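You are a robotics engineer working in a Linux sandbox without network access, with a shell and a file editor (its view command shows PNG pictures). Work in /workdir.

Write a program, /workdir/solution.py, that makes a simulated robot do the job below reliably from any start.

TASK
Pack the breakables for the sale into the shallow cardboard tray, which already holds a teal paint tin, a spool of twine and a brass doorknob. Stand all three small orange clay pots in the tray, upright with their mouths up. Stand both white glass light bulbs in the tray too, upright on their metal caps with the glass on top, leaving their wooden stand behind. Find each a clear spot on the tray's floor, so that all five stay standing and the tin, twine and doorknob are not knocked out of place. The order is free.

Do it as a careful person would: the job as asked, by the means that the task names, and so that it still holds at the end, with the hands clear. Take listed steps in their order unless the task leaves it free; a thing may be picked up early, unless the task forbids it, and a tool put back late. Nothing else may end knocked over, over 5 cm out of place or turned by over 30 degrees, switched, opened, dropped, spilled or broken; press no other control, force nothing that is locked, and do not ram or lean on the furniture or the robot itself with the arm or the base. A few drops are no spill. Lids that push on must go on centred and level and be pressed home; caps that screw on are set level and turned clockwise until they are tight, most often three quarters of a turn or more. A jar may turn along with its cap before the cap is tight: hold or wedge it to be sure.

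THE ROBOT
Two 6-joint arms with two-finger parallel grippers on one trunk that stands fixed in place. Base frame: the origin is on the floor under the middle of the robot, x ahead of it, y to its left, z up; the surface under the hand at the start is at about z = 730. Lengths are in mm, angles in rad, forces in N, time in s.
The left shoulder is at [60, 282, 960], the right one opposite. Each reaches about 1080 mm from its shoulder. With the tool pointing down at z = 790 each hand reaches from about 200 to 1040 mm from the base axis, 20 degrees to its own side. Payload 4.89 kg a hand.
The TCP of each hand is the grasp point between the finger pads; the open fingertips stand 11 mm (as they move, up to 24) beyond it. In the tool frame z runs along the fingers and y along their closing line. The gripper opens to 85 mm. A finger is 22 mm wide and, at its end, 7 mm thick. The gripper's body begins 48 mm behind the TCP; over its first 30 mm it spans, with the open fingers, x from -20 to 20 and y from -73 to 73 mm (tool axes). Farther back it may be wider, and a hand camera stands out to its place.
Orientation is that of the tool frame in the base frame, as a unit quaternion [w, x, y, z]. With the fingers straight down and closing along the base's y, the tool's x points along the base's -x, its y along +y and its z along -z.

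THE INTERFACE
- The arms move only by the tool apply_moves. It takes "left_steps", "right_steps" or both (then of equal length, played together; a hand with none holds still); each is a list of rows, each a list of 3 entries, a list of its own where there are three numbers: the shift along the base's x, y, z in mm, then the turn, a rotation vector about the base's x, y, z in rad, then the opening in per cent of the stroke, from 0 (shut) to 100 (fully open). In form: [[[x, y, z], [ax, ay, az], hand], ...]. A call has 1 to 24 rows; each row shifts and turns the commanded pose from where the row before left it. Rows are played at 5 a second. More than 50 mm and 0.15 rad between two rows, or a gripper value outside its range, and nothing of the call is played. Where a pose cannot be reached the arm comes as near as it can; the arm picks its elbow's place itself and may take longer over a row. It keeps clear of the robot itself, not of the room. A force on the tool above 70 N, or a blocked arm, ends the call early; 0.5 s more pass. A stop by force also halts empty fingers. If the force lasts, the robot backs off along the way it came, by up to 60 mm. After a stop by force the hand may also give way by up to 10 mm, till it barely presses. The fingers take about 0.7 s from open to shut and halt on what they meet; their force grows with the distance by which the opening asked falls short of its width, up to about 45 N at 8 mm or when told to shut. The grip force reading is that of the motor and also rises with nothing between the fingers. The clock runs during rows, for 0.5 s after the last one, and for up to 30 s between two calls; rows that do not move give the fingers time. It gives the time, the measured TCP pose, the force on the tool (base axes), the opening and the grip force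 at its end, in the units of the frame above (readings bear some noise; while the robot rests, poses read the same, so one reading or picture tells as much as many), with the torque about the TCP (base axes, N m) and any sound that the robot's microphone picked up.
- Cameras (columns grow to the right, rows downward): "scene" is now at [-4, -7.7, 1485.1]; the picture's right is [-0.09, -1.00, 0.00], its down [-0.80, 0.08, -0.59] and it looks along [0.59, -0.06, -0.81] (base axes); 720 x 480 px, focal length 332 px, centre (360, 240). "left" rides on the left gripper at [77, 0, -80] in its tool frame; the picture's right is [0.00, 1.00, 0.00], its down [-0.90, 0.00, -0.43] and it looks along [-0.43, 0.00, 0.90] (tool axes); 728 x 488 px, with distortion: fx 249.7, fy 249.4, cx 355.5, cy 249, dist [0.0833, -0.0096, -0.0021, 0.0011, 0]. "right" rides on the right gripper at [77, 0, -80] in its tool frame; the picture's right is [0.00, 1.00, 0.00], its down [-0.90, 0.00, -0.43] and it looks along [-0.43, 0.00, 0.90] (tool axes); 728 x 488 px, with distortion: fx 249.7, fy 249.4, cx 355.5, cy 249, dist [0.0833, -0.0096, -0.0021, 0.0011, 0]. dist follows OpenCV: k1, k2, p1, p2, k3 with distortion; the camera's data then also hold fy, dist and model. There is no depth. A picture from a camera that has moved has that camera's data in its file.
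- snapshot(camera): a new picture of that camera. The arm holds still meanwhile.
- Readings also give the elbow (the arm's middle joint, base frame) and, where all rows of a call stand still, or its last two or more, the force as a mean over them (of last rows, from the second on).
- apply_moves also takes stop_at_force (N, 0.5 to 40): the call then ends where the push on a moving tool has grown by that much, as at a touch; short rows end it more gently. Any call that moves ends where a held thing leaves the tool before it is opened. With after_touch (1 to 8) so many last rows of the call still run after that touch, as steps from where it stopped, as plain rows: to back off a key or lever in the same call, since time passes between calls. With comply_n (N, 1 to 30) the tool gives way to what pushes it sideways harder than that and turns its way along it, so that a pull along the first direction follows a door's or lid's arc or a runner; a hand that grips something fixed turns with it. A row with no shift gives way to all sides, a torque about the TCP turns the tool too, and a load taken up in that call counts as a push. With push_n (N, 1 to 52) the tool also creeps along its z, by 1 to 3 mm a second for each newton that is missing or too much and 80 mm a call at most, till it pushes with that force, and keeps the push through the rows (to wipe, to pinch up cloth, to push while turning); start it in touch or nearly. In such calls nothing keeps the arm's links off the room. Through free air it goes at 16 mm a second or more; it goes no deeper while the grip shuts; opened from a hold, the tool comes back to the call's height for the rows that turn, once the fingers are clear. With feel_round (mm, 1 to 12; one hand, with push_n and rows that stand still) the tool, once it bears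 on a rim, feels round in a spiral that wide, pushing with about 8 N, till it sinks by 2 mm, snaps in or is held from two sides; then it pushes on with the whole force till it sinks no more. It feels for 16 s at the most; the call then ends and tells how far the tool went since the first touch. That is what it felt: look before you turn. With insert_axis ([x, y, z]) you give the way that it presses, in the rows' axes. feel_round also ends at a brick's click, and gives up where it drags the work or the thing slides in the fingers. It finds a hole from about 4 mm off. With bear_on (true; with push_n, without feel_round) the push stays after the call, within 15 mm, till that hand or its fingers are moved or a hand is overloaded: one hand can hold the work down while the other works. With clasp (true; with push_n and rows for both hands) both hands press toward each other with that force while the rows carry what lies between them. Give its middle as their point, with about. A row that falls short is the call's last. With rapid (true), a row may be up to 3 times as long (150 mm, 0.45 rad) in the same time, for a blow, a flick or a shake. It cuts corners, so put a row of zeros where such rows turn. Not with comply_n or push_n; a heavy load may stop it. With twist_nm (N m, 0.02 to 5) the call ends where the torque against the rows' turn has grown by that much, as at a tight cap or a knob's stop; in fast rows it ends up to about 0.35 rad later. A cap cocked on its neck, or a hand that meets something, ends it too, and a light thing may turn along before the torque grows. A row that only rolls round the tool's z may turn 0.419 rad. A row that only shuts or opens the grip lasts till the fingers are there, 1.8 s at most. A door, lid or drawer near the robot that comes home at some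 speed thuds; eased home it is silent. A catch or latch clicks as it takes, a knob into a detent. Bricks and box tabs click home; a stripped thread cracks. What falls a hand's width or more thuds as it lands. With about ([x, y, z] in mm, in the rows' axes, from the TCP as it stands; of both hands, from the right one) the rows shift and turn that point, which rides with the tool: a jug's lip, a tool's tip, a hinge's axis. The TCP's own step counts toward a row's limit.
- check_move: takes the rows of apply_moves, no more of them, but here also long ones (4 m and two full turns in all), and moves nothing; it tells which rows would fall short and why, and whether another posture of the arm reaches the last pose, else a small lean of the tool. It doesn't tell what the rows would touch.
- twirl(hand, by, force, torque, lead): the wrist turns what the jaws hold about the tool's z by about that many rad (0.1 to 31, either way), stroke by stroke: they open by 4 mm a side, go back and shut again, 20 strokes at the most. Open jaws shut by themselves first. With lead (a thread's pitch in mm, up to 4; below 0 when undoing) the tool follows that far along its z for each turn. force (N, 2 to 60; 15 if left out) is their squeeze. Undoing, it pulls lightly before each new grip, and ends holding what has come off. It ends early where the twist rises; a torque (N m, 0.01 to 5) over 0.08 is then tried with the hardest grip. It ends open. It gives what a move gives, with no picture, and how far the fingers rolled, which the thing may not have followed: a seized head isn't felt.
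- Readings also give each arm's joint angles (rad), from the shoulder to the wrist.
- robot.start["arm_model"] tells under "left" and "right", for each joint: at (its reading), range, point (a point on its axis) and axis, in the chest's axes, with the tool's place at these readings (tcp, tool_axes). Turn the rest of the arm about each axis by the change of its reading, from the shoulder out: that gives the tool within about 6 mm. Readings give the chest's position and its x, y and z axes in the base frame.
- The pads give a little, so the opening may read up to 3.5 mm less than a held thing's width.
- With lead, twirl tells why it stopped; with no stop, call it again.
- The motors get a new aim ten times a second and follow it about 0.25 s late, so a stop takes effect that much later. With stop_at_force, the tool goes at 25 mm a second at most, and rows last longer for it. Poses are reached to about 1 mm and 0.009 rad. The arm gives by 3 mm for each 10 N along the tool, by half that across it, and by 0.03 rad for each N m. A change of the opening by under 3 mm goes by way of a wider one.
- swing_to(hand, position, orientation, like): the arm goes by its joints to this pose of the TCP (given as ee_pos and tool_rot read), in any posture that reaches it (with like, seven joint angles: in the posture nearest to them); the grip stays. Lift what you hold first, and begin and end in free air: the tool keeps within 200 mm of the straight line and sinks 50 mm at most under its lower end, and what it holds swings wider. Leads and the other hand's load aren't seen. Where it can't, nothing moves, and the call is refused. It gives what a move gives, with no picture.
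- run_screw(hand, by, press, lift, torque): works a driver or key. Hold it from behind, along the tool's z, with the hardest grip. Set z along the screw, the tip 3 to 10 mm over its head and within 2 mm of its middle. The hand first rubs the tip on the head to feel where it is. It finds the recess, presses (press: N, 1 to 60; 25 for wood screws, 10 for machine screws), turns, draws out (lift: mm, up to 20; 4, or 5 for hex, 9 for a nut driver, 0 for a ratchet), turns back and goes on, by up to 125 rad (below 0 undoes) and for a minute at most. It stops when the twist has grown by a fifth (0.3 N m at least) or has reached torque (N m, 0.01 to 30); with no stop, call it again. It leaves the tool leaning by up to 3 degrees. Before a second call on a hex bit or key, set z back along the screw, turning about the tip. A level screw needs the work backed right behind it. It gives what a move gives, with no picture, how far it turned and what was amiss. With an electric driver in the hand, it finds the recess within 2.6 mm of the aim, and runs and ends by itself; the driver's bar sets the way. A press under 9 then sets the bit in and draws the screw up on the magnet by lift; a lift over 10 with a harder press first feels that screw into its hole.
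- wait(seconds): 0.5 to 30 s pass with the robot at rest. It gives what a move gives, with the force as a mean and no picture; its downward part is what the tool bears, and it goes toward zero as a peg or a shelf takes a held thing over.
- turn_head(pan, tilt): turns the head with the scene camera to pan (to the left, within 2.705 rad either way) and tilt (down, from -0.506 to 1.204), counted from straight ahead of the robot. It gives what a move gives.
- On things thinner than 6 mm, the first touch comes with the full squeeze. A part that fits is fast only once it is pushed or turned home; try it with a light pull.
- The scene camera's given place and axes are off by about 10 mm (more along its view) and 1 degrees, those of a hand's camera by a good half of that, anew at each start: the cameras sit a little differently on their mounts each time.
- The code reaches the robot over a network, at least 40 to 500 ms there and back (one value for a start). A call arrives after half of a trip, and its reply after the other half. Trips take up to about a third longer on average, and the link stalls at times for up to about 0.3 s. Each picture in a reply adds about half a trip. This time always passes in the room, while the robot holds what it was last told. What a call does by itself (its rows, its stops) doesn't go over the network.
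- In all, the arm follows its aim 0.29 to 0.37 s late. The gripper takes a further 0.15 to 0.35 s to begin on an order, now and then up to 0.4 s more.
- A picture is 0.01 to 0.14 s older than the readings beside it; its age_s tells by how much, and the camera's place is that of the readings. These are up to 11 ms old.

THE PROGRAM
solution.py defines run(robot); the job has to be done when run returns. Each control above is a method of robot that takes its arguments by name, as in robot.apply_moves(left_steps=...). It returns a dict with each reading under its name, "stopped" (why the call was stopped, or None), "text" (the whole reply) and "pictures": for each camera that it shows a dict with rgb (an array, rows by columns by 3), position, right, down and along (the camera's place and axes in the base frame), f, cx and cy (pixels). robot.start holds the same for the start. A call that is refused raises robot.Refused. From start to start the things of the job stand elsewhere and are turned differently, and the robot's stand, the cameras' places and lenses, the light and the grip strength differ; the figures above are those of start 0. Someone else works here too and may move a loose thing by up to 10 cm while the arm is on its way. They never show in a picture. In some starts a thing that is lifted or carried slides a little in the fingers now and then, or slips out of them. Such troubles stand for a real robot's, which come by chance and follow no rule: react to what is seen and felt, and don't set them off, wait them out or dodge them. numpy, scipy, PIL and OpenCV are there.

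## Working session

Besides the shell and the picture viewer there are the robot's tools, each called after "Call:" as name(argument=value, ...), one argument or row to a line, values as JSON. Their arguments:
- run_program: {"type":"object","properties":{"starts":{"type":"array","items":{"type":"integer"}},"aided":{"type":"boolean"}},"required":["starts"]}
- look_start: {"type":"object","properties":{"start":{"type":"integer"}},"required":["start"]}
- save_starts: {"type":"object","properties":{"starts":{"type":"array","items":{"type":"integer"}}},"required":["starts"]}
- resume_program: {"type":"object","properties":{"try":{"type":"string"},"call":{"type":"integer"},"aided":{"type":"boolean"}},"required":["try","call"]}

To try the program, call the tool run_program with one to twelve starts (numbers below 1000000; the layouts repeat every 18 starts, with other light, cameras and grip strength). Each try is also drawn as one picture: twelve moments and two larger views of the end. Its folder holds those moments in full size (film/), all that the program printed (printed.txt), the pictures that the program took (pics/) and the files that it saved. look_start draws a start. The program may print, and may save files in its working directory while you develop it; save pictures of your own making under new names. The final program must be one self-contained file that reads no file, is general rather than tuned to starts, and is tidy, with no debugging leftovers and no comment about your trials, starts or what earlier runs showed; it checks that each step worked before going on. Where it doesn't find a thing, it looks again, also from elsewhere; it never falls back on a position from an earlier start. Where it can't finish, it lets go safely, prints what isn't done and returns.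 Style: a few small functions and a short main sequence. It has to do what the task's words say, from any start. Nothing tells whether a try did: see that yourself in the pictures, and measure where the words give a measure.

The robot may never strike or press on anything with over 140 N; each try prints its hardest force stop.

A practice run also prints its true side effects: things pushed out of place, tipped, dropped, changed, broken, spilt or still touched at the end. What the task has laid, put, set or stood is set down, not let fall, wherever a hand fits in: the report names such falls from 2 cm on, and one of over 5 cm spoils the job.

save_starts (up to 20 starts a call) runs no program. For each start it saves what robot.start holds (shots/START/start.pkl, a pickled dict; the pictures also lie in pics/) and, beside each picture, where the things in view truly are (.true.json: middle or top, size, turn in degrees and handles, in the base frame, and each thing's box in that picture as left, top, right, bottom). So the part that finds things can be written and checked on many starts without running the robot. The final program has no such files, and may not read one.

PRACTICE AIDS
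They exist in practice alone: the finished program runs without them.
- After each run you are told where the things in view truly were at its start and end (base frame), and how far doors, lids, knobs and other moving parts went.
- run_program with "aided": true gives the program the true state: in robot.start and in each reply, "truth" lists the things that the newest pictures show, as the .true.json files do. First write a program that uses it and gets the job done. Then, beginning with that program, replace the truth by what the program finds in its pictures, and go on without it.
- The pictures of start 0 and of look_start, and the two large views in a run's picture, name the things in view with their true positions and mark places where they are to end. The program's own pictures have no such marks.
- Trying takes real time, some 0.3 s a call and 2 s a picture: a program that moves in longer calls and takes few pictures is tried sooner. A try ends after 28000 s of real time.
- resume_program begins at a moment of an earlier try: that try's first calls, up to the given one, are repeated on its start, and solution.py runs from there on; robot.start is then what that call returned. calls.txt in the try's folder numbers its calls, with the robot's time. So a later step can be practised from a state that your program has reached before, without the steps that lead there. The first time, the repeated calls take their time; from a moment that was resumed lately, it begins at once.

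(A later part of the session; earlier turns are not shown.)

```bash
cd /workdir; python3 -c "
import json,pickle
for s in range(18):
    t=json.load(open(f'shots/{s}/pics/000_scene.true.json'))['things']
    d=pickle.load(open(f'shots/{s}/start.pkl','rb'))
    f=lambda n:[(o['centre'][:2]) for o in t if o['name']==n and 'centre' in o]
    tray=[(o['top'],o['yaw']) for o in t if o['name']=='cob tray' and 'top' in o]
    print(s,'tray',tray,'pots',f('clay pot'),'bulbs',f('light bulb'),'tin',f('enamel tin'))
    print('    ',d['left_ee_pos'],d['left_tool_rot'],d['right_ee_pos'],d['right_tool_rot'],d['head pan, tilt'],d['chest position'],d['pictures']['scene']['position'],d['pictures']['scene']['f'])
names={}
for s in range(18):
  tt=json.load(open(f'shots/{s}/pics/000_scene.true.json'))['things']
  tray=[o['top'] for o in tt if o['name']=='cob tray' and 'top' in o][0]
  for c in ['scene','left','right']:
    for o in json.load(open(f'shots/{s}/pics/000_{c}.true.json'))['things']:
        if 'centre' in o and o['name']!='clay pot':
            names.setdefault((o['name'],o['centre'][0]-tray[0],o['centre'][1]-tray[1],tuple(o.get('size',[])),tuple(o.get('foot_top_z',[]))),0)
for n in sorted(names): print(n)
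"
python3 -c "
from PIL import Image
ims=[Image.open(f'/workdir/shots/{s}/pics/000_scene.png') for s in range(18)]
for k in range(3):
    W=Image.new('RGB',(1440,1440))
    for i in range(6):
        W.paste(ims[k*6+i],((i%2)*720,(i//2)*480))
    W.save(f'/workdir/m{k}.png')
"
```

```text
0 tray [([475.0, -50.0, 734.0], -90.0)] pots [[402.0, -361.0], [359.0, 392.0], [538.0, 389.0]] bulbs [[900.0, 70.0], [900.0, -10.0]] tin [[543.0, -175.0]]
     [562.4, 284.8, 1023.8] [0.0, 0.0, 1.0, 0.0] [564.8, -236.5, 990.5] [0.0, 0.0, 1.0, 0.0] [-0.094, 0.937] [0.1, 0.1, 960.0] [  -4.    -7.7 1485.1] 332.3
1 tray [([475.0, -100.0, 734.0], -90.0)] pots [[477.0, -471.0], [353.0, 204.0], [563.0, 187.0]] bulbs [[900.0, 20.0], [900.0, -60.0]] tin [[543.0, -225.0]]
     [618.5, 240.1, 998.0] [0.0, 0.0, 1.0, 0.0] [613.1, -284.8, 992.0] [0.0, 0.001, 1.0, 0.0] [0.038, 0.826] [0.0, 0.0, 960.1] [   3.5    3.4 1494.7] 279.7
2 tray [([475.0, -100.0, 734.0], -90.0)] pots [[533.0, -557.0], [453.0, 244.0], [424.0, 424.0]] bulbs [[900.0, 20.0], [900.0, -60.0]] tin [[543.0, -225.0]]
     [688.1, 308.5, 995.8] [0.0, 0.001, 1.0, 0.0] [555.7, -230.3, 1002.9] [0.0, 0.0, 1.0, 0.0] [0.021, 0.792] [-0.1, -0.2, 960.1] [   5.6    2.  1497.7] 341.5
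3 tray [([475.0, -50.0, 734.0], -90.0)] pots [[387.0, -499.0], [364.0, 257.0], [394.0, 494.0]] bulbs [[900.0, 70.0], [900.0, -10.0]] tin [[543.0, -175.0]]
     [617.1, 339.6, 970.5] [0.0, 0.0, 1.0, 0.0] [559.4, -214.9, 1031.2] [0.0, 0.0, 1.0, 0.0] [0.037, 0.764] [-0.0, 0.1, 960.0] [   7.1    3.3 1500.3] 305.4
4 tray [([475.0, -100.0, 734.0], -90.0)] pots [[424.0, -469.0], [566.0, 243.0], [505.0, 379.0]] bulbs [[900.0, 20.0], [900.0, -60.0]] tin [[543.0, -225.0]]
     [527.1, 190.4, 1053.8] [0.0, 0.0, 1.0, 0.0] [687.2, -328.8, 958.3] [0.0, 0.0, 1.0, 0.0] [-0.176, 0.967] [-0.1, -0.0, 960.0] [  -7.   -14.2 1482.7] 352.2
5 tray [([475.0, -50.0, 734.0], -90.0)] pots [[420.0, -313.0], [352.0, 375.0], [506.0, 500.0]] bulbs [[900.0, 70.0], [900.0, -10.0]] tin [[543.0, -175.0]]
     [576.8, 405.5, 993.7] [0.0, 0.0, 1.0, 0.0] [528.1, -187.8, 1045.1] [0.0, 0.001, 1.0, 0.0] [0.099, 0.904] [-0.1, -0.0, 960.0] [  -1.8    8.4 1487.9] 363.4
6 tray [([525.0, -100.0, 734.0], -90.0)] pots [[580.0, -553.0], [508.0, 155.0], [658.0, 472.0]] bulbs [[950.0, 20.0], [950.0, -60.0]] tin [[593.0, -225.0]]
     [601.3, 213.9, 996.0] [0.0, 0.0, 1.0, 0.0] [668.1, -304.8, 1034.1] [0.0, 0.0, 1.0, 0.0] [0.056, 0.831] [-0.0, 0.0, 959.9] [   3.2    5.  1494.3] 289.2
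7 tray [([475.0, -50.0, 734.0], -90.0)] pots [[363.0, -564.0], [376.0, 358.0], [543.0, 231.0]] bulbs [[900.0, 70.0], [900.0, -10.0]] tin [[543.0, -175.0]]
     [642.7, 292.9, 1047.6] [0.0, 0.0, 1.0, 0.0] [566.8, -215.5, 1035.0] [0.0, 0.0, 1.0, 0.0] [-0.218, 0.958] [0.0, -0.0, 960.0] [  -7.1  -17.5 1483.4] 279.7
8 tray [([475.0, 0.0, 734.0], -90.0)] pots [[527.0, -375.0], [407.0, 389.0], [480.0, 522.0]] bulbs [[900.0, 120.0], [900.0, 40.0]] tin [[543.0, -125.0]]
     [564.8, 333.0, 945.7] [0.0, 0.0, 1.0, 0.0] [640.6, -88.1, 989.1] [0.0, 0.0, 1.0, 0.0] [0.089, 0.972] [-0.1, -0.0, 960.0] [  -6.4    7.2 1482.3] 310.5
9 tray [([475.0, -50.0, 734.0], -90.0)] pots [[525.0, -343.0], [391.0, 291.0], [534.0, 373.0]] bulbs [[900.0, 70.0], [900.0, -10.0]] tin [[543.0, -175.0]]
     [526.5, 311.5, 988.1] [0.0, 0.0, 1.0, 0.0] [541.1, -146.0, 991.1] [0.0, 0.0, 1.0, 0.0] [-0.017, 0.766] [-0.0, -0.0, 959.9] [   7.1   -1.6 1500.1] 312.5
10 tray [([525.0, -100.0, 734.0], -90.0)] pots [[412.0, -548.0], [403.0, 348.0], [575.0, 150.0]] bulbs [[950.0, 20.0], [950.0, -60.0]] tin [[593.0, -225.0]]
     [612.9, 228.9, 989.4] [0.0, 0.0, 1.0, 0.0] [633.8, -332.5, 1041.1] [0.0, 0.0, 1.0, 0.0] [-0.188, 0.929] [-0.0, -0.0, 959.9] [  -4.5  -15.5 1485.8] 354.8
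11 tray [([475.0, -100.0, 734.0], -90.0)] pots [[393.0, -410.0], [389.0, 278.0], [434.0, 412.0]] bulbs [[900.0, 20.0], [900.0, -60.0]] tin [[543.0, -225.0]]
     [734.5, 334.3, 980.2] [0.0, 0.0, 1.0, 0.0] [573.9, -292.9, 1031.6] [0.0, 0.0, 1.0, 0.0] [-0.003, 0.894] [0.1, -0.1, 959.9] [-7.0000e-01 -3.0000e-01  1.4887e+03] 350.9
12 tray [([475.0, -100.0, 734.0], -90.0)] pots [[367.0, -411.0], [365.0, 273.0], [591.0, 468.0]] bulbs [[900.0, 20.0], [900.0, -60.0]] tin [[543.0, -225.0]]
     [560.3, 317.4, 966.6] [0.0, 0.0, 1.0, 0.0] [685.0, -339.0, 1045.2] [0.0, 0.0, 1.0, 0.0] [0.077, 0.977] [0.1, 0.1, 959.9] [  -6.7    6.2 1481.9] 321.4
13 tray [([425.0, -50.0, 734.0], -90.0)] pots [[444.0, -510.0], [425.0, 302.0], [461.0, 545.0]] bulbs [[850.0, 70.0], [850.0, -10.0]] tin [[493.0, -175.0]]
     [520.8, 207.3, 1046.4] [0.0, 0.0, 1.0, 0.0] [410.4, -587.9, 977.5] [0.0, 0.0, 1.0, 0.0] [-0.023, 0.902] [0.0, -0.0, 960.1] [-1.300e+00 -1.800e+00  1.488e+03] 330.0
14 tray [([525.0, 0.0, 734.0], -90.0)] pots [[504.0, -442.0], [446.0, 383.0], [584.0, 539.0]] bulbs [[950.0, 120.0], [950.0, 40.0]] tin [[593.0, -125.0]]
     [507.7, 372.4, 994.3] [0.0, 0.0, 1.0, 0.0] [652.5, -175.8, 1022.0] [0.0, 0.0, 1.0, 0.0] [0.166, 0.716] [0.1, 0.0, 959.9] [   8.4   15.7 1504.9] 270.2
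15 tray [([525.0, -50.0, 734.0], -90.0)] pots [[428.0, -357.0], [429.0, 245.0], [452.0, 482.0]] bulbs [[950.0, 70.0], [950.0, -10.0]] tin [[593.0, -175.0]]
     [533.8, 341.7, 1003.2] [0.0, 0.0, 1.0, 0.0] [666.7, -218.7, 1036.5] [0.0, 0.0, 1.0, 0.0] [0.009, 0.899] [-0.2, 0.0, 959.9] [-1.0000e+00  8.0000e-01  1.4883e+03] 293.8
16 tray [([575.0, -50.0, 734.0], -90.0)] pots [[456.0, -432.0], [461.0, 240.0], [597.0, 496.0]] bulbs [[1000.0, 70.0], [1000.0, -10.0]] tin [[643.0, -175.0]]
     [665.0, 275.4, 999.2] [0.0, 0.0, 1.0, 0.0] [540.3, -149.3, 946.5] [0.0, 0.0, 1.0, 0.0] [0.031, 0.803] [0.0, 0.1, 960.1] [   5.     2.8 1496.8] 330.3
17 tray [([525.0, 0.0, 734.0], -90.0)] pots [[535.0, -263.0], [399.0, 355.0], [688.0, 553.0]] bulbs [[950.0, 120.0], [950.0, 40.0]] tin [[593.0, -125.0]]
     [593.9, 430.9, 989.4] [0.0, 0.0, 1.0, 0.0] [662.2, -139.3, 973.8] [0.0, 0.0, 1.0, 0.0] [0.195, 0.764] [0.1, 0.0, 959.8] [   5.4   18.1 1500.2] 290.6
('brass doorknob', -8.0, -140.0, (50.0, 50.0, 60.0), (734.0, 794.0))
('cash box key', 199.0, 760.0, (3.0, 26.0, 41.0), (818.0, 859.0))
('chair leg', 150.0, -340.0, (240.0, 44.0, 40.0), (730.0, 770.0))
('chair rail', 235.0, -341.0, (40.0, 25.0, 182.0), (730.0, 755.0))
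('cob tray', 0.0, 0.0, (360.0, 240.0, 55.0), (730.0, 785.0))
('dead battery box', 285.0, 590.0, (110.0, 100.0, 75.0), (730.0, 805.0))
('driver trigger', 415.0, 578.0, (), ())
('earth strap', 195.0, -550.0, (190.0, 18.0, 14.0), (730.0, 744.0))
('enamel tin', 68.0, -125.0, (87.0, 87.0, 99.0), (734.0, 833.0))
('iron weight', 425.0, -200.0, (57.0, 57.0, 67.0), (730.0, 797.0))
('iron weight', 425.0, -130.0, (45.0, 45.0, 58.0), (730.0, 788.0))
('iron weight', 425.0, -60.0, (33.0, 33.0, 48.0), (730.0, 778.0))
('left screw', 245.0, 435.0, (), ())
('light bulb', 425.0, 40.0, (58.0, 58.0, 101.0), (738.0, 839.0))
('light bulb', 425.0, 120.0, (58.0, 58.0, 101.0), (738.0, 839.0))
('long screwdriver', 184.0, -11.0, (181.0, 28.0, 24.0), (730.0, 754.0))
('right screw', 245.0, 325.0, (), ())
('sale ticket', 175.0, 170.0, (127.0, 76.0, 2.0), (730.0, 732.0))
('screw block', 245.0, 380.0, (200.0, 120.0, 60.0), (730.0, 790.0))
('sold stamp', 165.0, 670.0, (62.0, 32.0, 78.0), (730.0, 808.0))
('torch battery', 419.0, 350.0, (32.0, 32.0, 61.0), (730.0, 791.0))
('torch battery', 421.0, 285.0, (32.0, 32.0, 61.0), (730.0, 791.0))
('twine spool', -75.0, -135.0, (70.0, 70.0, 60.0), (734.0, 794.0))
```

View /workdir/m0.png

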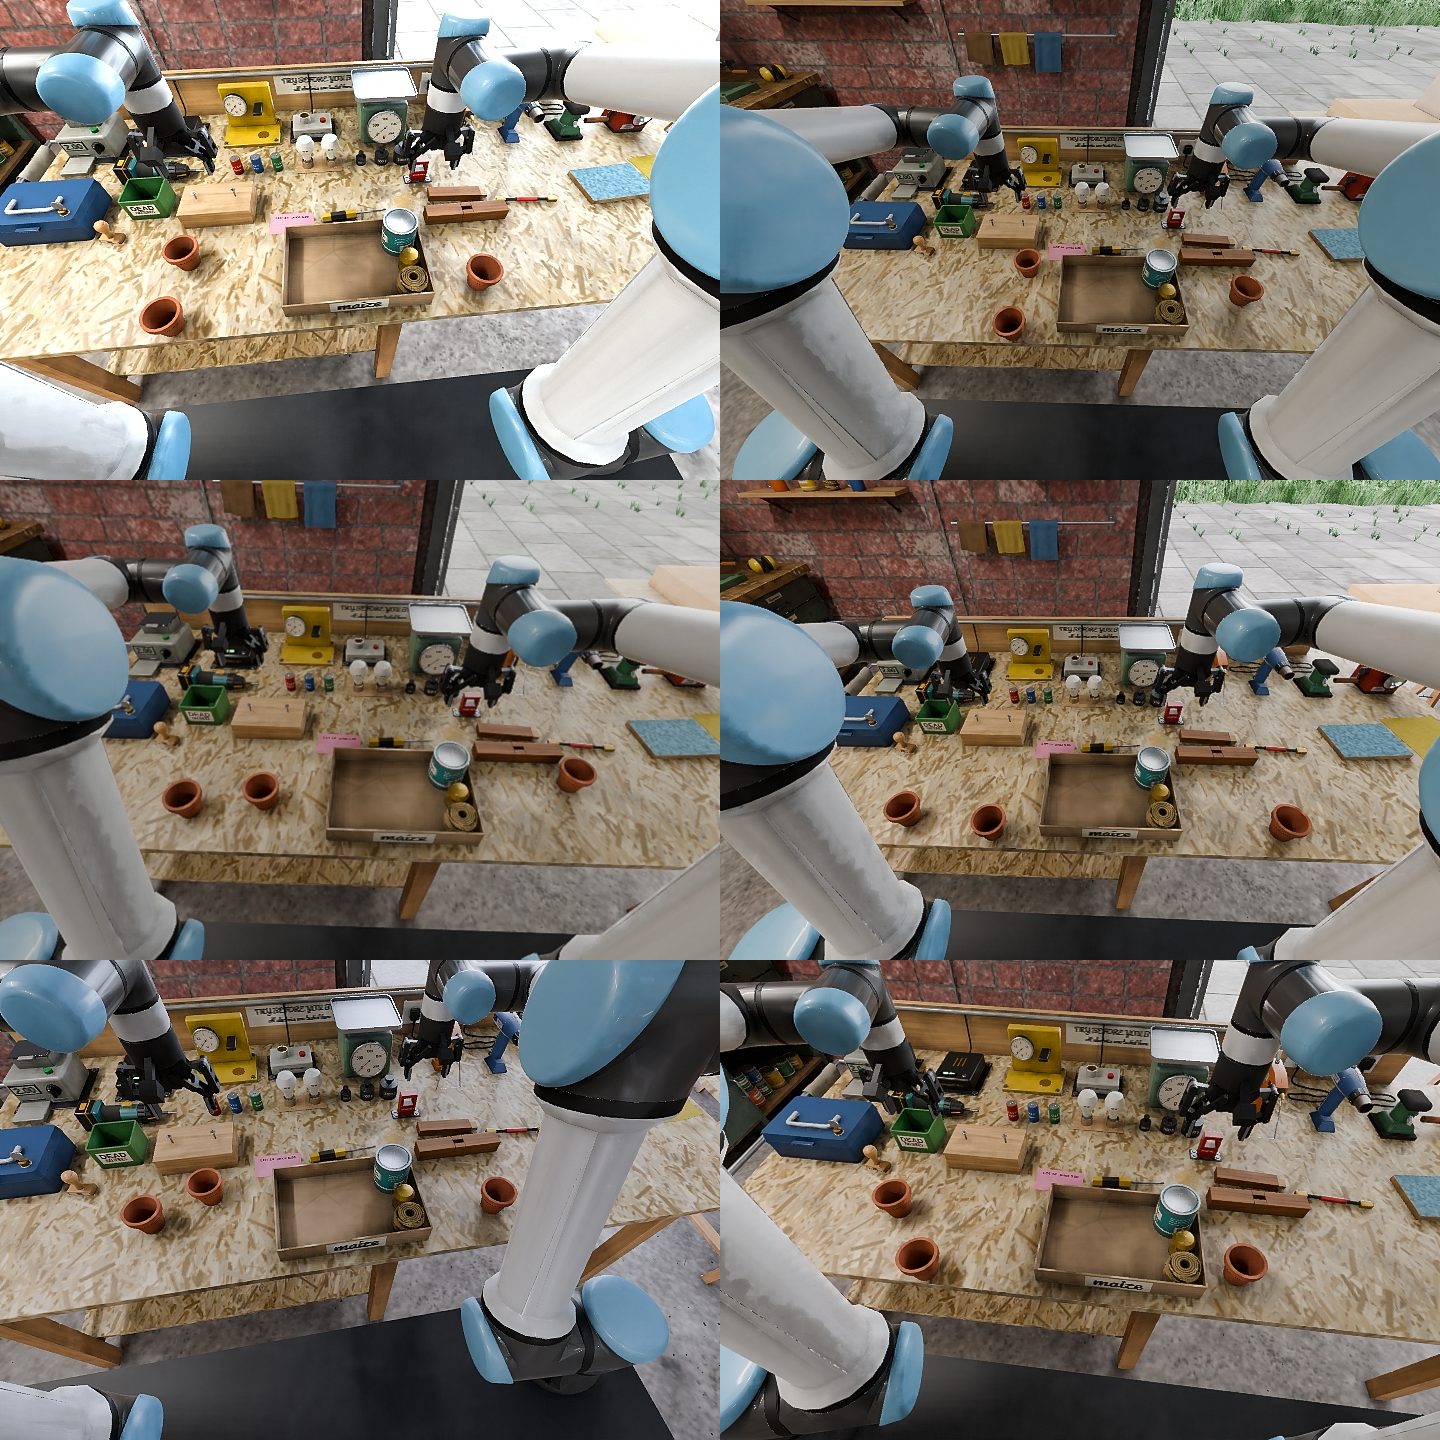

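View /workdir/m1.png

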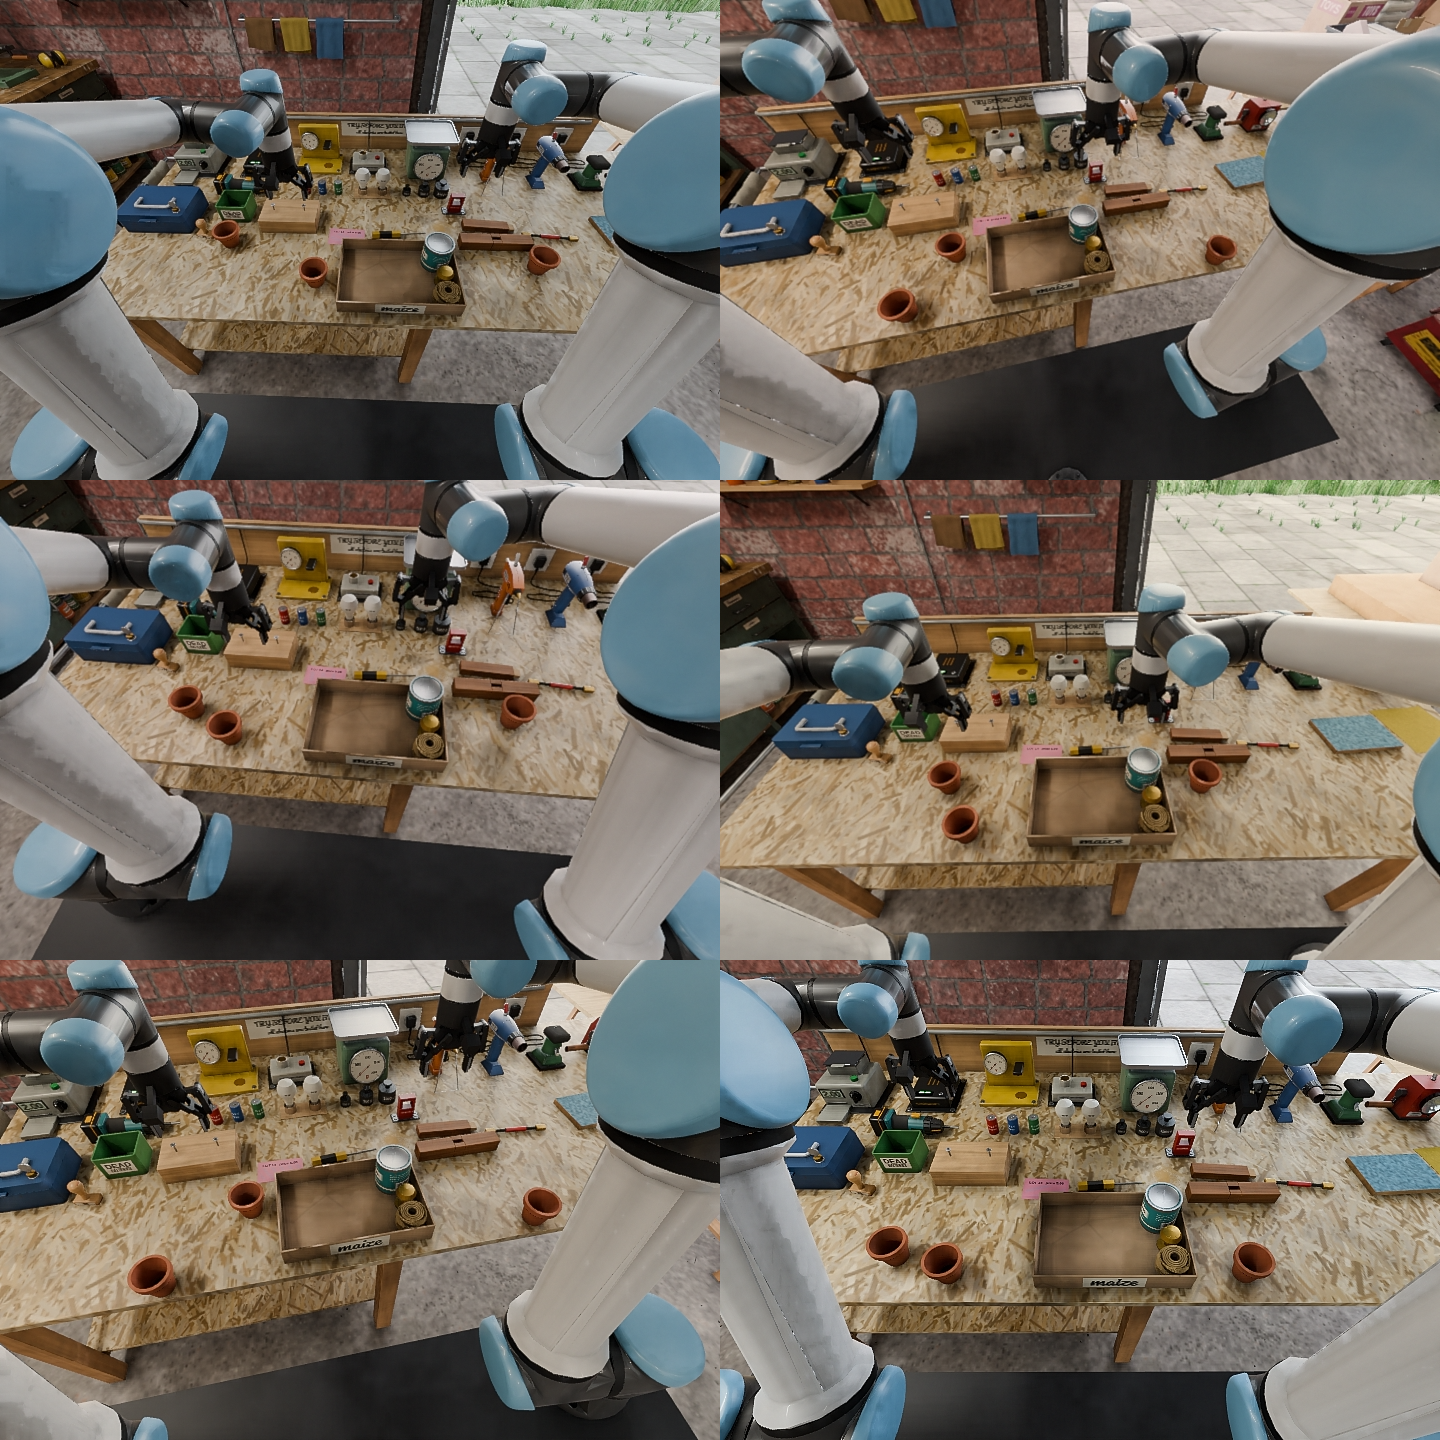

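View /workdir/m2.png

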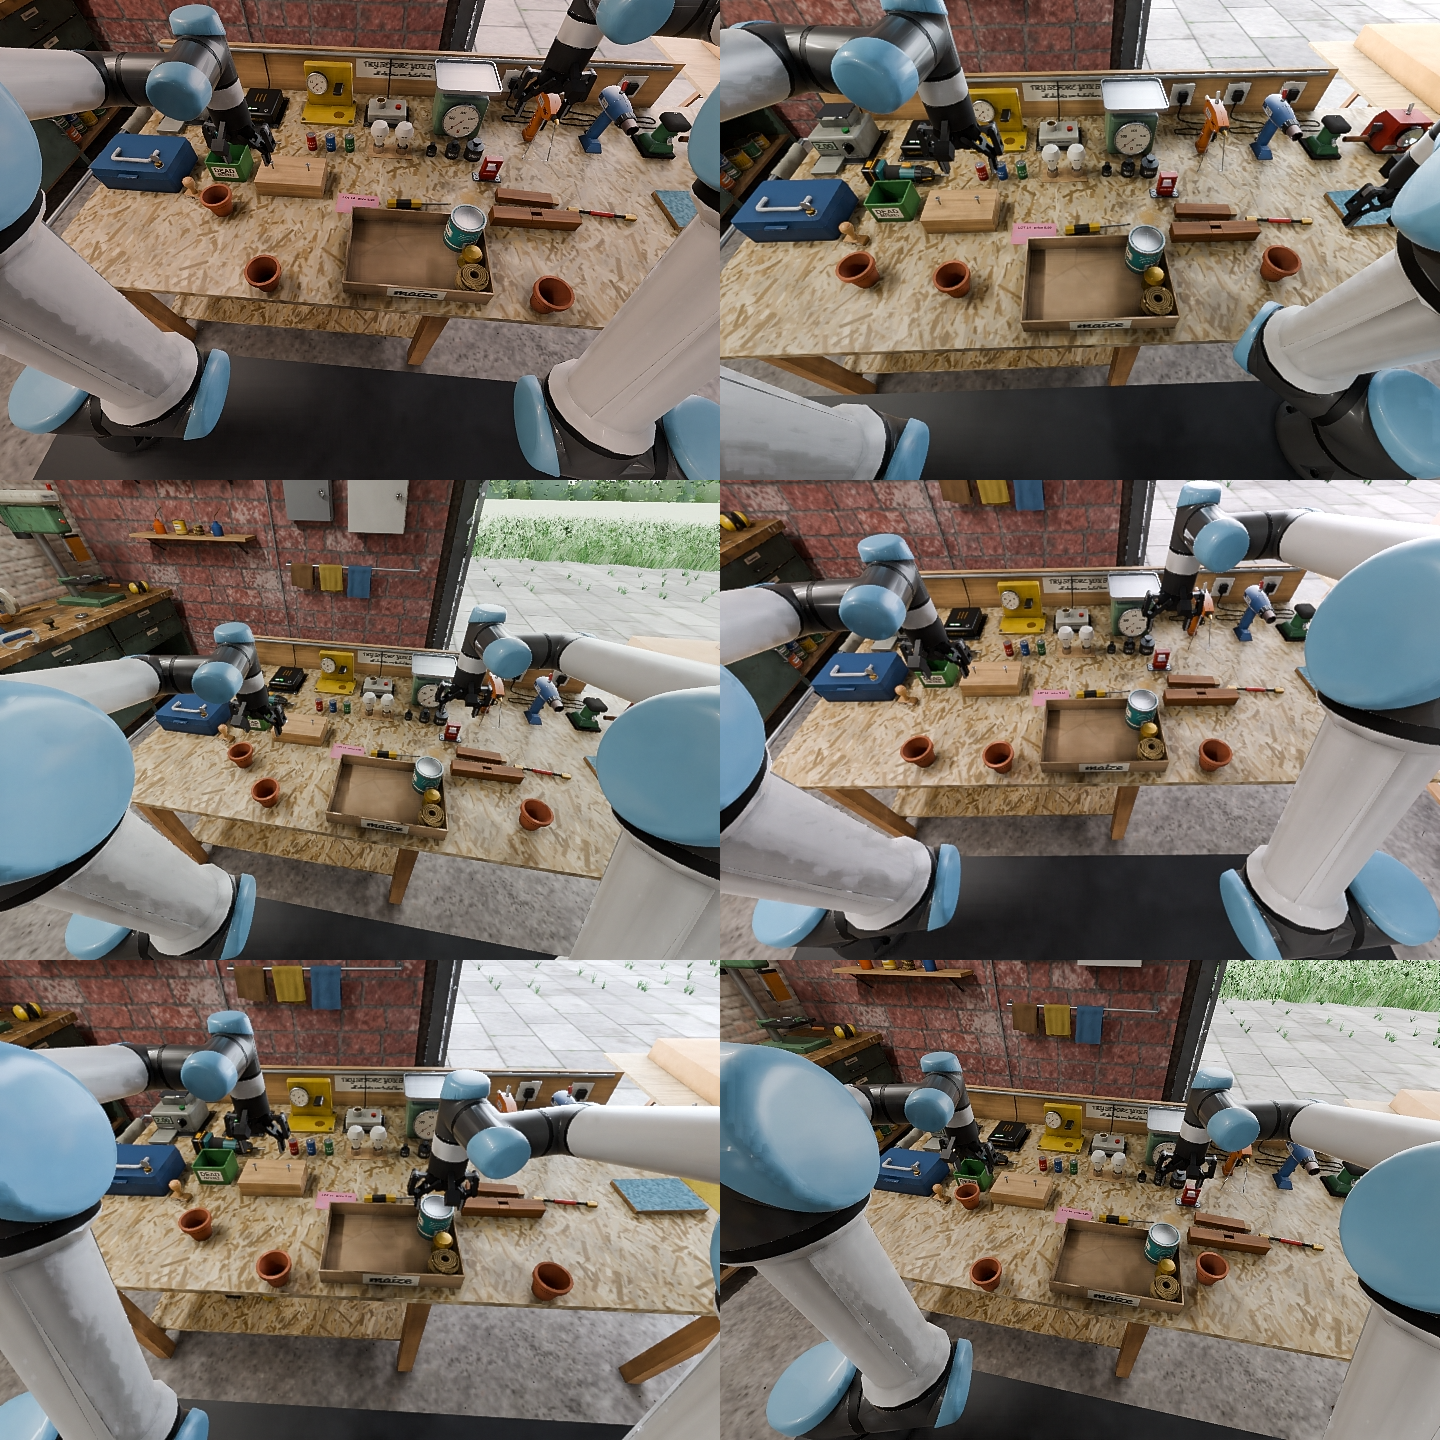

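```bash
mkdir -p /workdir/dev; cd /workdir; cat > dev/lib0.py <<'EOF'
import numpy as np, cv2, time
from scipy.spatial.transform import Rotation as Rot
R0=np.diag([-1.,1,-1])
def orient(az=0,tilt=0,roll=0):
    return (Rot.from_euler('z',az,degrees=True)*Rot.from_euler('y',-tilt,degrees=True)).as_matrix()@R0@Rot.from_euler('z',roll,degrees=True).as_matrix()
class Arm:
    def __init__(s,robot,side,st): s.r=robot; s.side=side; s.st=st; s.grip=100
    @property
    def p(s): return np.array(s.st['last'][s.side+'_ee_pos'],float)
    @property
    def R(s):
        w,x,y,z=s.st['last'][s.side+'_tool_rot']; return Rot.from_quat([x,y,z,w]).as_matrix()
    def rows(s,p,R,grip,step=45,astep=.14):
        d=np.array(p,float)-s.p; a=Rot.from_matrix(R@s.R.T).as_rotvec()
        n=int(max(1,np.ceil(np.linalg.norm(d)/step),np.ceil(np.linalg.norm(a)/astep)))
        return [[(d/n).tolist(),(a/n).tolist(),grip]]*n
    def go(s,p,R=None,grip=None,step=45,**k):
        R=s.R if R is None else R
        if grip is not None: s.grip=grip
        rows=s.rows(p,R,s.grip,step)
        for i in range(0,len(rows),24):
            r=s.r.apply_moves(**{s.side+'_steps':rows[i:i+24]},**k); s.st['last']=r
            if r['stopped']: print('stopped',r['stopped']); break
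        return r
    def hand(s,g,n=1):
        s.grip=g
        r=s.r.apply_moves(**{s.side+'_steps':[[[0,0,0],[0,0,0],g]]*n}); s.st['last']=r; return r
    def rep(s,tag=''):
        r=s.st['last']; k=s.side
        print(tag,'t',r['time'],k,r[k+'_ee_pos'],r[k+'_tool_rot'],'F',r[k+'_contact_force'],'T',r[k+'_torque'],'w',r[k+'_width'],'gf',r[k+'_gripper_force'],'q',r[k+'_joint angles'])
def things(r,name): return [o for o in (r['truth']['things'] if isinstance(r['truth'],dict) else r['truth']) if o['name']==name and 'centre' in o]
EOF
cat > dev/e1.py <<'EOF'
def run(robot):
    st={'last':robot.start}
    L=Arm(robot,'left',st); Rr=Arm(robot,'right',st)
    print(type(robot.start['truth']), str(robot.start['truth'])[:400])
    r=L.go([538,389,900]); print(r['text']); print(r.keys(), r['pictures'].keys())
    r=robot.snapshot(camera='left'); print(r['text']); print(r.keys(), r['pictures'].keys())
    L.go([470,389,830],orient(0,30)); L.rep(); robot.snapshot(camera='left')
    L.go([480,389,900],orient(0,30))
    L.go([700,150,950],orient(-20,30)); L.rep(); robot.snapshot(camera='left')
    for tilt in (0,10,20,30,40,50):
        for tgt in ([900,-10,810],[1000,-10,810],[950,-60,810]):
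            for az in (0,-25):
                d=np.array(tgt)-L.p; a=Rot.from_matrix(orient(az,tilt)@L.R.T).as_rotvec()
                c=robot.check_move(left_steps=[[d.tolist(),a.tolist(),100]])
                print(tilt,az,tgt,c['text'][:300].replace('\n',' | '))
    print(c.keys())
    L.go([830,70,890],orient(0,40)); L.rep(); robot.snapshot(camera='left')
    L.go([850,30,860],orient(0,40)); L.rep(); robot.snapshot(camera='left')
    L.go([700,70,950],orient(0,40))
    L.go([560,60,950],orient(0,0))
    Rr.go([560,-200,1000],orient(90,60)); Rr.rep(); robot.snapshot(camera='right')
    L.hand(30); L.rep(); robot.snapshot(camera='right');robot.snapshot(camera='left')
    L.go([560,60,950],orient(-90,0),grip=80); L.rep(); robot.snapshot(camera='right')
    robot.snapshot(camera='scene')
EOF
cat dev/lib0.py dev/e1.py > solution.py
```

```text
(no output)
```

Call:
run_program(
  starts=[0],
  aided=true,
)

```text
start 0: the program ran to its end; ended at 44 s after 57 calls; force stops 0; side effects: none; picture: runs/002_start0/film.png
truly, at the start (base frame, mm): clay pot middle [402.0, -361.0, 765.0], turned -80.0 degrees; cob tray top [475.0, -50.0, 734.0], turned -90.0 degrees; clay pot middle [359.0, 392.0, 765.0], turned -117.0 degrees; clay pot middle [538.0, 389.0, 765.0], turned 6.0 degrees; light bulb middle [900.0, 70.0, 788.0], turned -90.0 degrees; light bulb middle [900.0, -10.0, 788.0], turned -90.0 degrees; enamel tin middle [543.0, -175.0, 783.0], turned 180.0 degrees; twine spool middle [400.0, -185.0, 764.0], turned 180.0 degrees; brass doorknob middle [467.0, -190.0, 764.0], turned 180.0 degrees; right screw middle [720.0, 275.0, 806.0], slid to 0.0 (shut 0.0, open 24.0); left screw middle [720.0, 385.0, 806.0], slid to 0.0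 (shut 0.0, open 24.0); chair leg middle [625.0, -390.0, 750.0], turned -90.0 degrees; screw block middle [720.0, 330.0, 760.0], turned -90.0 degrees; cob tray middle [475.0, -50.0, 757.0], turned -90.0 degrees; chair rail middle [710.0, -391.0, 742.0], turned 176.0 degrees; long screwdriver middle [659.0, -61.0, 742.0], turned -85.0 degrees
truly, at the end (base frame, mm): clay pot middle [402.0, -361.0, 765.0], turned -80.0 degrees; cob tray top [475.0, -50.0, 734.0], turned -90.0 degrees; clay pot middle [359.0, 392.0, 765.0], turned -117.0 degrees; clay pot middle [538.0, 389.0, 765.0], turned 6.0 degrees; light bulb middle [900.0, 70.0, 788.0], turned -90.0 degrees; light bulb middle [900.0, -10.0, 788.0], turned -90.0 degrees; enamel tin middle [543.0, -175.0, 783.0], turned 180.0 degrees; twine spool middle [400.0, -185.0, 764.0], turned 180.0 degrees; brass doorknob middle [467.0, -190.0, 764.0], turned 180.0 degrees; long screwdriver middle [659.0, -61.0, 742.0], turned -85.0 degrees; sale ticket middle [650.0, 120.0, 731.0], turned -92.0 degrees; cob tray middle [475.0, -50.0, 757.0], turned -90.0 degrees; right screw middle [720.0, 275.0, 806.0], slid to 0.0 (shut 0.0, open 24.0); chair leg middle [625.0, -390.0, 750.0], turned -90.0 degrees; chair rail middle [710.0, -391.0, 742.0], turned 176.0 degrees; screw block middle [720.0, 330.0, 760.0], turned -90.0 degrees
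truly, parts that move: right screw slides from 0 (shut) to 24 (open) mm: 0 at the start, 0 to 0 on the way, 0 at the end; left screw slides from 0 (shut) to 24 (open) mm: 0 at the start, 0 to 0 on the way, 0 at the end; bulb tester test key slides from 0 (shut) to 4 (open) mm: -0 at the start, -0 to -0 on the way, -0 at the end
 (1 is at the shoulder); short by 30.0 mm and 0.017 rad; no clear posture reaches the last pose from here)
20 0 [950, -60, 810] left hand would fall short: row 1 (row 1: joint 3 at its end (1 is at the shoulder); short by 17.0 mm and 0.017 rad; no clear posture reaches the last pose from here; it does with the tool turned by [-0.349, -0.367, -0.122] rad about the base axes)
20 -25 [950, -60, 810] left hand would fall short: row 1 (row 1: joint 3 at its end (1 is at the shoulder); short by 8.0 mm and 0.0 rad; no clear posture reaches the last pose from here; it does with the tool turned by [-0.227, -0.471, 0.0] rad about the base axes)
30 0 [900, -10, 810] every row is in reach
30 -25 [900, -10, 810] every row is in reach
30 0 [1000, -10, 810] left hand would fall short: row 1 (row 1: joint 3 at its end (1 is at the shoulder); short by 9.0 mm and 0.017 rad; no clear posture reaches the last pose from here)
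30 -25 [1000, -10, 810] every row is in reach
30 0 [950, -60, 810] every row is in reach
30 -25 [950, -60, 810] every row is in reach
40 0 [900, -10, 810] every row is in reach
40 -25 [900, -10, 810] every row is in reach
40 0 [1000, -10, 810] every row is in reach
40 -25 [1000, -10, 810] every row is in reach
40 0 [950, -60, 810] every row is in reach
40 -25 [950, -60, 810] every row is in reach
50 0 [900, -10, 810] every row is in reach
50 -25 [900, -10, 810] every row is in reach
50 0 [1000, -10, 810] every row is in reach
50 -25 [1000, -10, 810] every row is in reach
50 0 [950, -60, 810] every row is in reach
50 -25 [950, -60, 810] every row is in reach
dict_keys(['stopped', 'text', 'every row is in reach', 'truth', 'pictures'])
 t 23.0 left [829.3, 69.1, 890.9] [0.344, -0.002, 0.939, -0.002] F [0.2, -0.2, -0.6] T [-0.02, -0.01, 0.0] w 85.2 gf 0.1 q [0.328, 0.805, 0.0, 1.429, 2.911, 1.777, 0.258]
 t 25.8 left [850.0, 29.6, 860.3] [0.34, 0.001, 0.94, 0.003] F [0.6, 0.6, -0.4] T [0.01, -0.02, 0.01] w 85.2 gf 0.1 q [0.372, 0.922, 0.0, 1.281, 2.862, 1.81, 0.29]
 t 35.0 right [561.0, -200.2, 1000.7] [-0.356, 0.612, -0.612, -0.352] F [-0.1, 0.1, 0.7] T [-0.01, -0.03, -0.02] w 85.3 gf 0.0 q [-0.251, 0.154, 0.0, 2.012, 1.765, 0.572, -2.042]
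 t 38.7 left [560.1, 59.7, 948.9] [0.0, -0.001, 1.0, 0.001] F [0.3, 0.4, 0.5] T [0.02, 0.0, -0.01] w 25.2 gf 0.1 q [0.405, 0.354, 0.0, 1.658, 2.011, 1.573, 0.407]
 t 43.0 left [560.1, 60.1, 950.6] [0.0, 0.708, 0.706, 0.0] F [0.5, 0.5, -0.6] T [0.0, 0.0, 0.0] w 68.2 gf 0.0 q [0.405, 0.353, 0.0, 1.656, 2.009, 1.571, -1.169]
```

```bash
cd /workdir/runs/002_start0; ls . pics film; cut -c1-260 printed.txt | head -80; head -20 calls.txt
```

```text
.:
calls.txt
film
film.png
pics
printed.txt
solution.py

film:
00_0s.png
01_6s.png
02_11s.png
03_11s.png
04_16s.png
05_23s.png
06_29s.png
07_35s.png
08_43s.png
09_43s.png
10_44s.png
11_44s.png

pics:
000_left.json
000_left.png
000_right.json
000_right.png
000_scene.json
000_scene.png
002_left.json
002_left.png
004_left.json
004_left.png
008_left.json
008_left.png
049_left.json
049_left.png
051_left.json
051_left.png
057_right.json
057_right.png
059_right.json
059_right.png
060_left.json
060_left.png
063_right.json
063_right.png
064_scene.json
064_scene.png
<class 'list'> [{'name': 'clay pot', 'centre': [402.0, -361.0, 765.0], 'size': [80.0, 80.0, 71.0], 'yaw': -80.0, 'tilt': 0, 'foot_top_z': [730.0, 801.0]}, {'name': 'cob tray', 'top': [475.0, -50.0, 734.0], 'size': [348.0, 228.0], 'yaw': -90.0}, {'name': 'clay 
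time: 1.7
left_ee_pos: [538.8, 390.9, 900.4]
left_tool_rot: [0.0, 0.0, 1.0, -0.002]
left_contact_force: [-0.3, 0.9, 0.0]
left_torque: [0.01, -0.01, -0.03]
left_width: 85.2
left_gripper_force: 0.1
left_joint angles: [-0.223, 0.119, 0.0, 2.11, 2.227, 1.567, -0.223]
left_elbow: [110.0, 422.5, 1380.9]
right_ee_pos: [564.8, -236.4, 990.5]
right_tool_rot: [0.0, 0.0, 1.0, 0.0]
right_contact_force: [-0.1, 0.0, -0.4]
right_torque: [-0.04, 0.03, 0.0]
right_width: 85.3
right_gripper_force: 0.1
right_joint angles: [0.096, 0.136, 0.0, 1.824, 1.96, 1.571, 0.098]
right_elbow: [116.5, -407.2, 1380.2]
left joints allow a turn about the tool's z of: [2.793, -3.142]
chest position: [0.1, 0.2, 960.0]
chest axes: [[1.0, 0.0, 0.0], [0.0, 1.0, -0.0001], [0.0, 0.0001, 1.0]]
head pan, tilt: [-0.094, 0.937]
dict_keys(['stopped', 'text', 'time', 'left_ee_pos', 'left_tool_rot', 'left_contact_force', 'left_torque', 'left_width', 'left_gripper_force', 'left_joint angles', 'left_elbow', 'right_ee_pos', 'right_tool_rot', 'right_contact_force', 'right_torque', 'right_wi
taken
dict_keys(['stopped', 'text', 'taken', 'truth', 'pictures']) dict_keys(['left'])
 t 4.1 left [468.4, 388.0, 831.0] [0.259, 0.0, 0.966, 0.002] F [-0.6, 0.4, -0.2] T [-0.01, 0.0, -0.03] w 85.2 gf 0.2 q [-0.367, 0.202, 0.0, 2.726, 3.426, 1.393, -0.323]
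 t 8.7 left [702.7, 149.3, 949.2] [0.254, 0.167, 0.952, -0.045] F [-1.2, 0.7, -0.2] T [-0.01, 0.0, 0.0] w 85.2 gf 0.1 q [0.175, 0.4, 0.0, 1.836, 2.751, 1.484, -0.15]
0 0 [900, -10, 810] left hand would fall short: row 1 (row 1: joint 3 at its end (1 is at the shoulder); short by 18.0 mm and 0.035 rad; no clear posture reaches the last pose from here; it does with the tool turned by [0.0, -0.524, 0.0] rad about the base axe
0 -25 [900, -10, 810] left hand would fall short: row 1 (row 1: joint 3 at its end (1 is at the shoulder); short by 18.0 mm and 0.035 rad; no clear posture reaches the last pose from here; it does with the tool turned by [-0.227, -0.471, 0.0] rad about the bas
0 0 [1000, -10, 810] left hand would fall short: row 1 (row 1: joint 3 at its end (1 is at the shoulder); short by 92.0 mm and 0.157 rad; no clear posture reaches the last pose from here)
0 -25 [1000, -10, 810] left hand would fall short: row 1 (row 1: joint 3 at its end (1 is at the shoulder); short by 91.0 mm and 0.14 rad; no clear posture reaches the last pose from here)
0 0 [950, -60, 810] left hand would fall short: row 1 (row 1: joint 3 at its end (1 is at the shoulder); short by 74.0 mm and 0.122 rad; no clear posture reaches the last pose from here)
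0 -25 [950, -60, 810] left hand would fall short: row 1 (row 1: joint 3 at its end (1 is at the shoulder); short by 74.0 mm and 0.122 rad; no clear posture reaches the last pose from here)
10 0 [900, -10, 810] every row is in reach
10 -25 [900, -10, 810] every row is in reach
10 0 [1000, -10, 810] left hand would fall short: row 1 (row 1: joint 3 at its end (1 is at the shoulder); short by 66.0 mm and 0.105 rad; no clear posture reaches the last pose from here)
10 -25 [1000, -10, 810] left hand would fall short: row 1 (row 1: joint 3 at its end (1 is at the shoulder); short by 63.0 mm and 0.07 rad; no clear posture reaches the last pose from here)
10 0 [950, -60, 810] left hand would fall short: row 1 (row 1: joint 3 at its end (1 is at the shoulder); short by 47.0 mm and 0.07 rad; no clear posture reaches the last pose from here)
10 -25 [950, -60, 810] left hand would fall short: row 1 (row 1: joint 3 at its end (1 is at the shoulder); short by 42.0 mm and 0.052 rad; no clear posture reaches the last pose from here)
20 0 [900, -10, 810] every row is in reach
20 -25 [900, -10, 810] every row is in reach
20 0 [1000, -10, 810] left hand would fall short: row 1 (row 1: joint 3 at its end (1 is at the shoulder); short by 36.0 mm and 0.035 rad; no clear posture reaches the last pose from here)
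20 -25 [1000, -10, 810] left hand would fall short: row 1 (row 1: joint 3 at its end (1 is at the shoulder); short by 30.0 mm and 0.017 rad; no clear posture reaches the last pose from here)
20 0 [950, -60, 810] left hand would fall short: row 1 (row 1: joint 3 at its end (1 is at the shoulder); short by 17.0 mm and 0.017 rad; no clear posture reaches the last pose from here; it does with the tool turned by [-0.349, -0.367, -0.122] rad about the b
20 -25 [950, -60, 810] left hand would fall short: row 1 (row 1: joint 3 at its end (1 is at the shoulder); short by 8.0 mm and 0.0 rad; no clear posture reaches the last pose from here; it does with the tool turned by [-0.227, -0.471, 0.0] rad about the base 
30 0 [900, -10, 810] every row is in reach
30 -25 [900, -10, 810] every row is in reach
30 0 [1000, -10, 810] left hand would fall short: row 1 (row 1: joint 3 at its end (1 is at the shoulder); short by 9.0 mm and 0.017 rad; no clear posture reaches the last pose from here)
30 -25 [1000, -10, 810] every row is in reach
30 0 [950, -60, 810] every row is in reach
30 -25 [950, -60, 810] every row is in reach
40 0 [900, -10, 810] every row is in reach
40 -25 [900, -10, 810] every row is in reach
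40 0 [1000, -10, 810] every row is in reach
40 -25 [1000, -10, 810] every row is in reach
40 0 [950, -60, 810] every row is in reach
40 -25 [950, -60, 810] every row is in reach
50 0 [900, -10, 810] every row is in reach
50 -25 [900, -10, 810] every row is in reach
50 0 [1000, -10, 810] every row is in reach
50 -25 [1000, -10, 810] every row is in reach
50 0 [950, -60, 810] every row is in reach
50 -25 [950, -60, 810] every row is in reach
dict_keys(['stopped', 'text', 'every row is in reach', 'truth', 'pictures'])
 t 23.0 left [829.3, 69.1, 890.9] [0.344, -0.002, 0.939, -0.002] F [0.2, -0.2, -0.6] T [-0.02, -0.01, 0.0] w 85.2 gf 0.1 q [0.328, 0.805, 0.0, 1.429, 2.911, 1.777, 0.258]
 t 25.8 left [850.0, 29.6, 860.3] [0.34, 0.001, 0.94, 0.003] F [0.6, 0.6, -0.4] T [0.01, -0.02, 0.01] w 85.2 gf 0.1 q [0.372, 0.922, 0.0, 1.281, 2.862, 1.81, 0.29]
 t 35.0 right [561.0, -200.2, 1000.7] [-0.356, 0.612, -0.612, -0.352] F [-0.1, 0.1, 0.7] T [-0.01, -0.03, -0.02] w 85.3 gf 0.0 q [-0.251, 0.154, 0.0, 2.012, 1.765, 0.572, -2.042]
 t 38.7 left [560.1, 59.7, 948.9] [0.0, -0.001, 1.0, 0.001] F [0.3, 0.4, 0.5] T [0.02, 0.0, -0.01] w 25.2 gf 0.1 q [0.405, 0.354, 0.0, 1.658, 2.011, 1.573, 0.407]
 t 43.0 left [560.1, 60.1, 950.6] [0.0, 0.708, 0.706, 0.0] F [0.5, 0.5, -0.6] T [0.0, 0.0, 0.0] w 68.2 gf 0.0 q [0.405, 0.353, 0.0, 1.656, 2.009, 1.571, -1.169]
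1 1.7 s apply_moves
2 2.0 s snapshot
3 4.1 s apply_moves
4 4.4 s snapshot
5 6.0 s apply_moves
6 8.7 s apply_moves
7 9.0 s snapshot
8 9.5 s check_move
9 9.8 s check_move
10 10.1 s check_move
11 10.4 s check_move
12 10.7 s check_move
13 11.0 s check_move
14 11.3 s check_move
15 11.6 s check_move
16 11.9 s check_move
17 12.2 s check_move
18 12.6 s check_move
19 12.8 s check_move
20 13.2 s check_move
```

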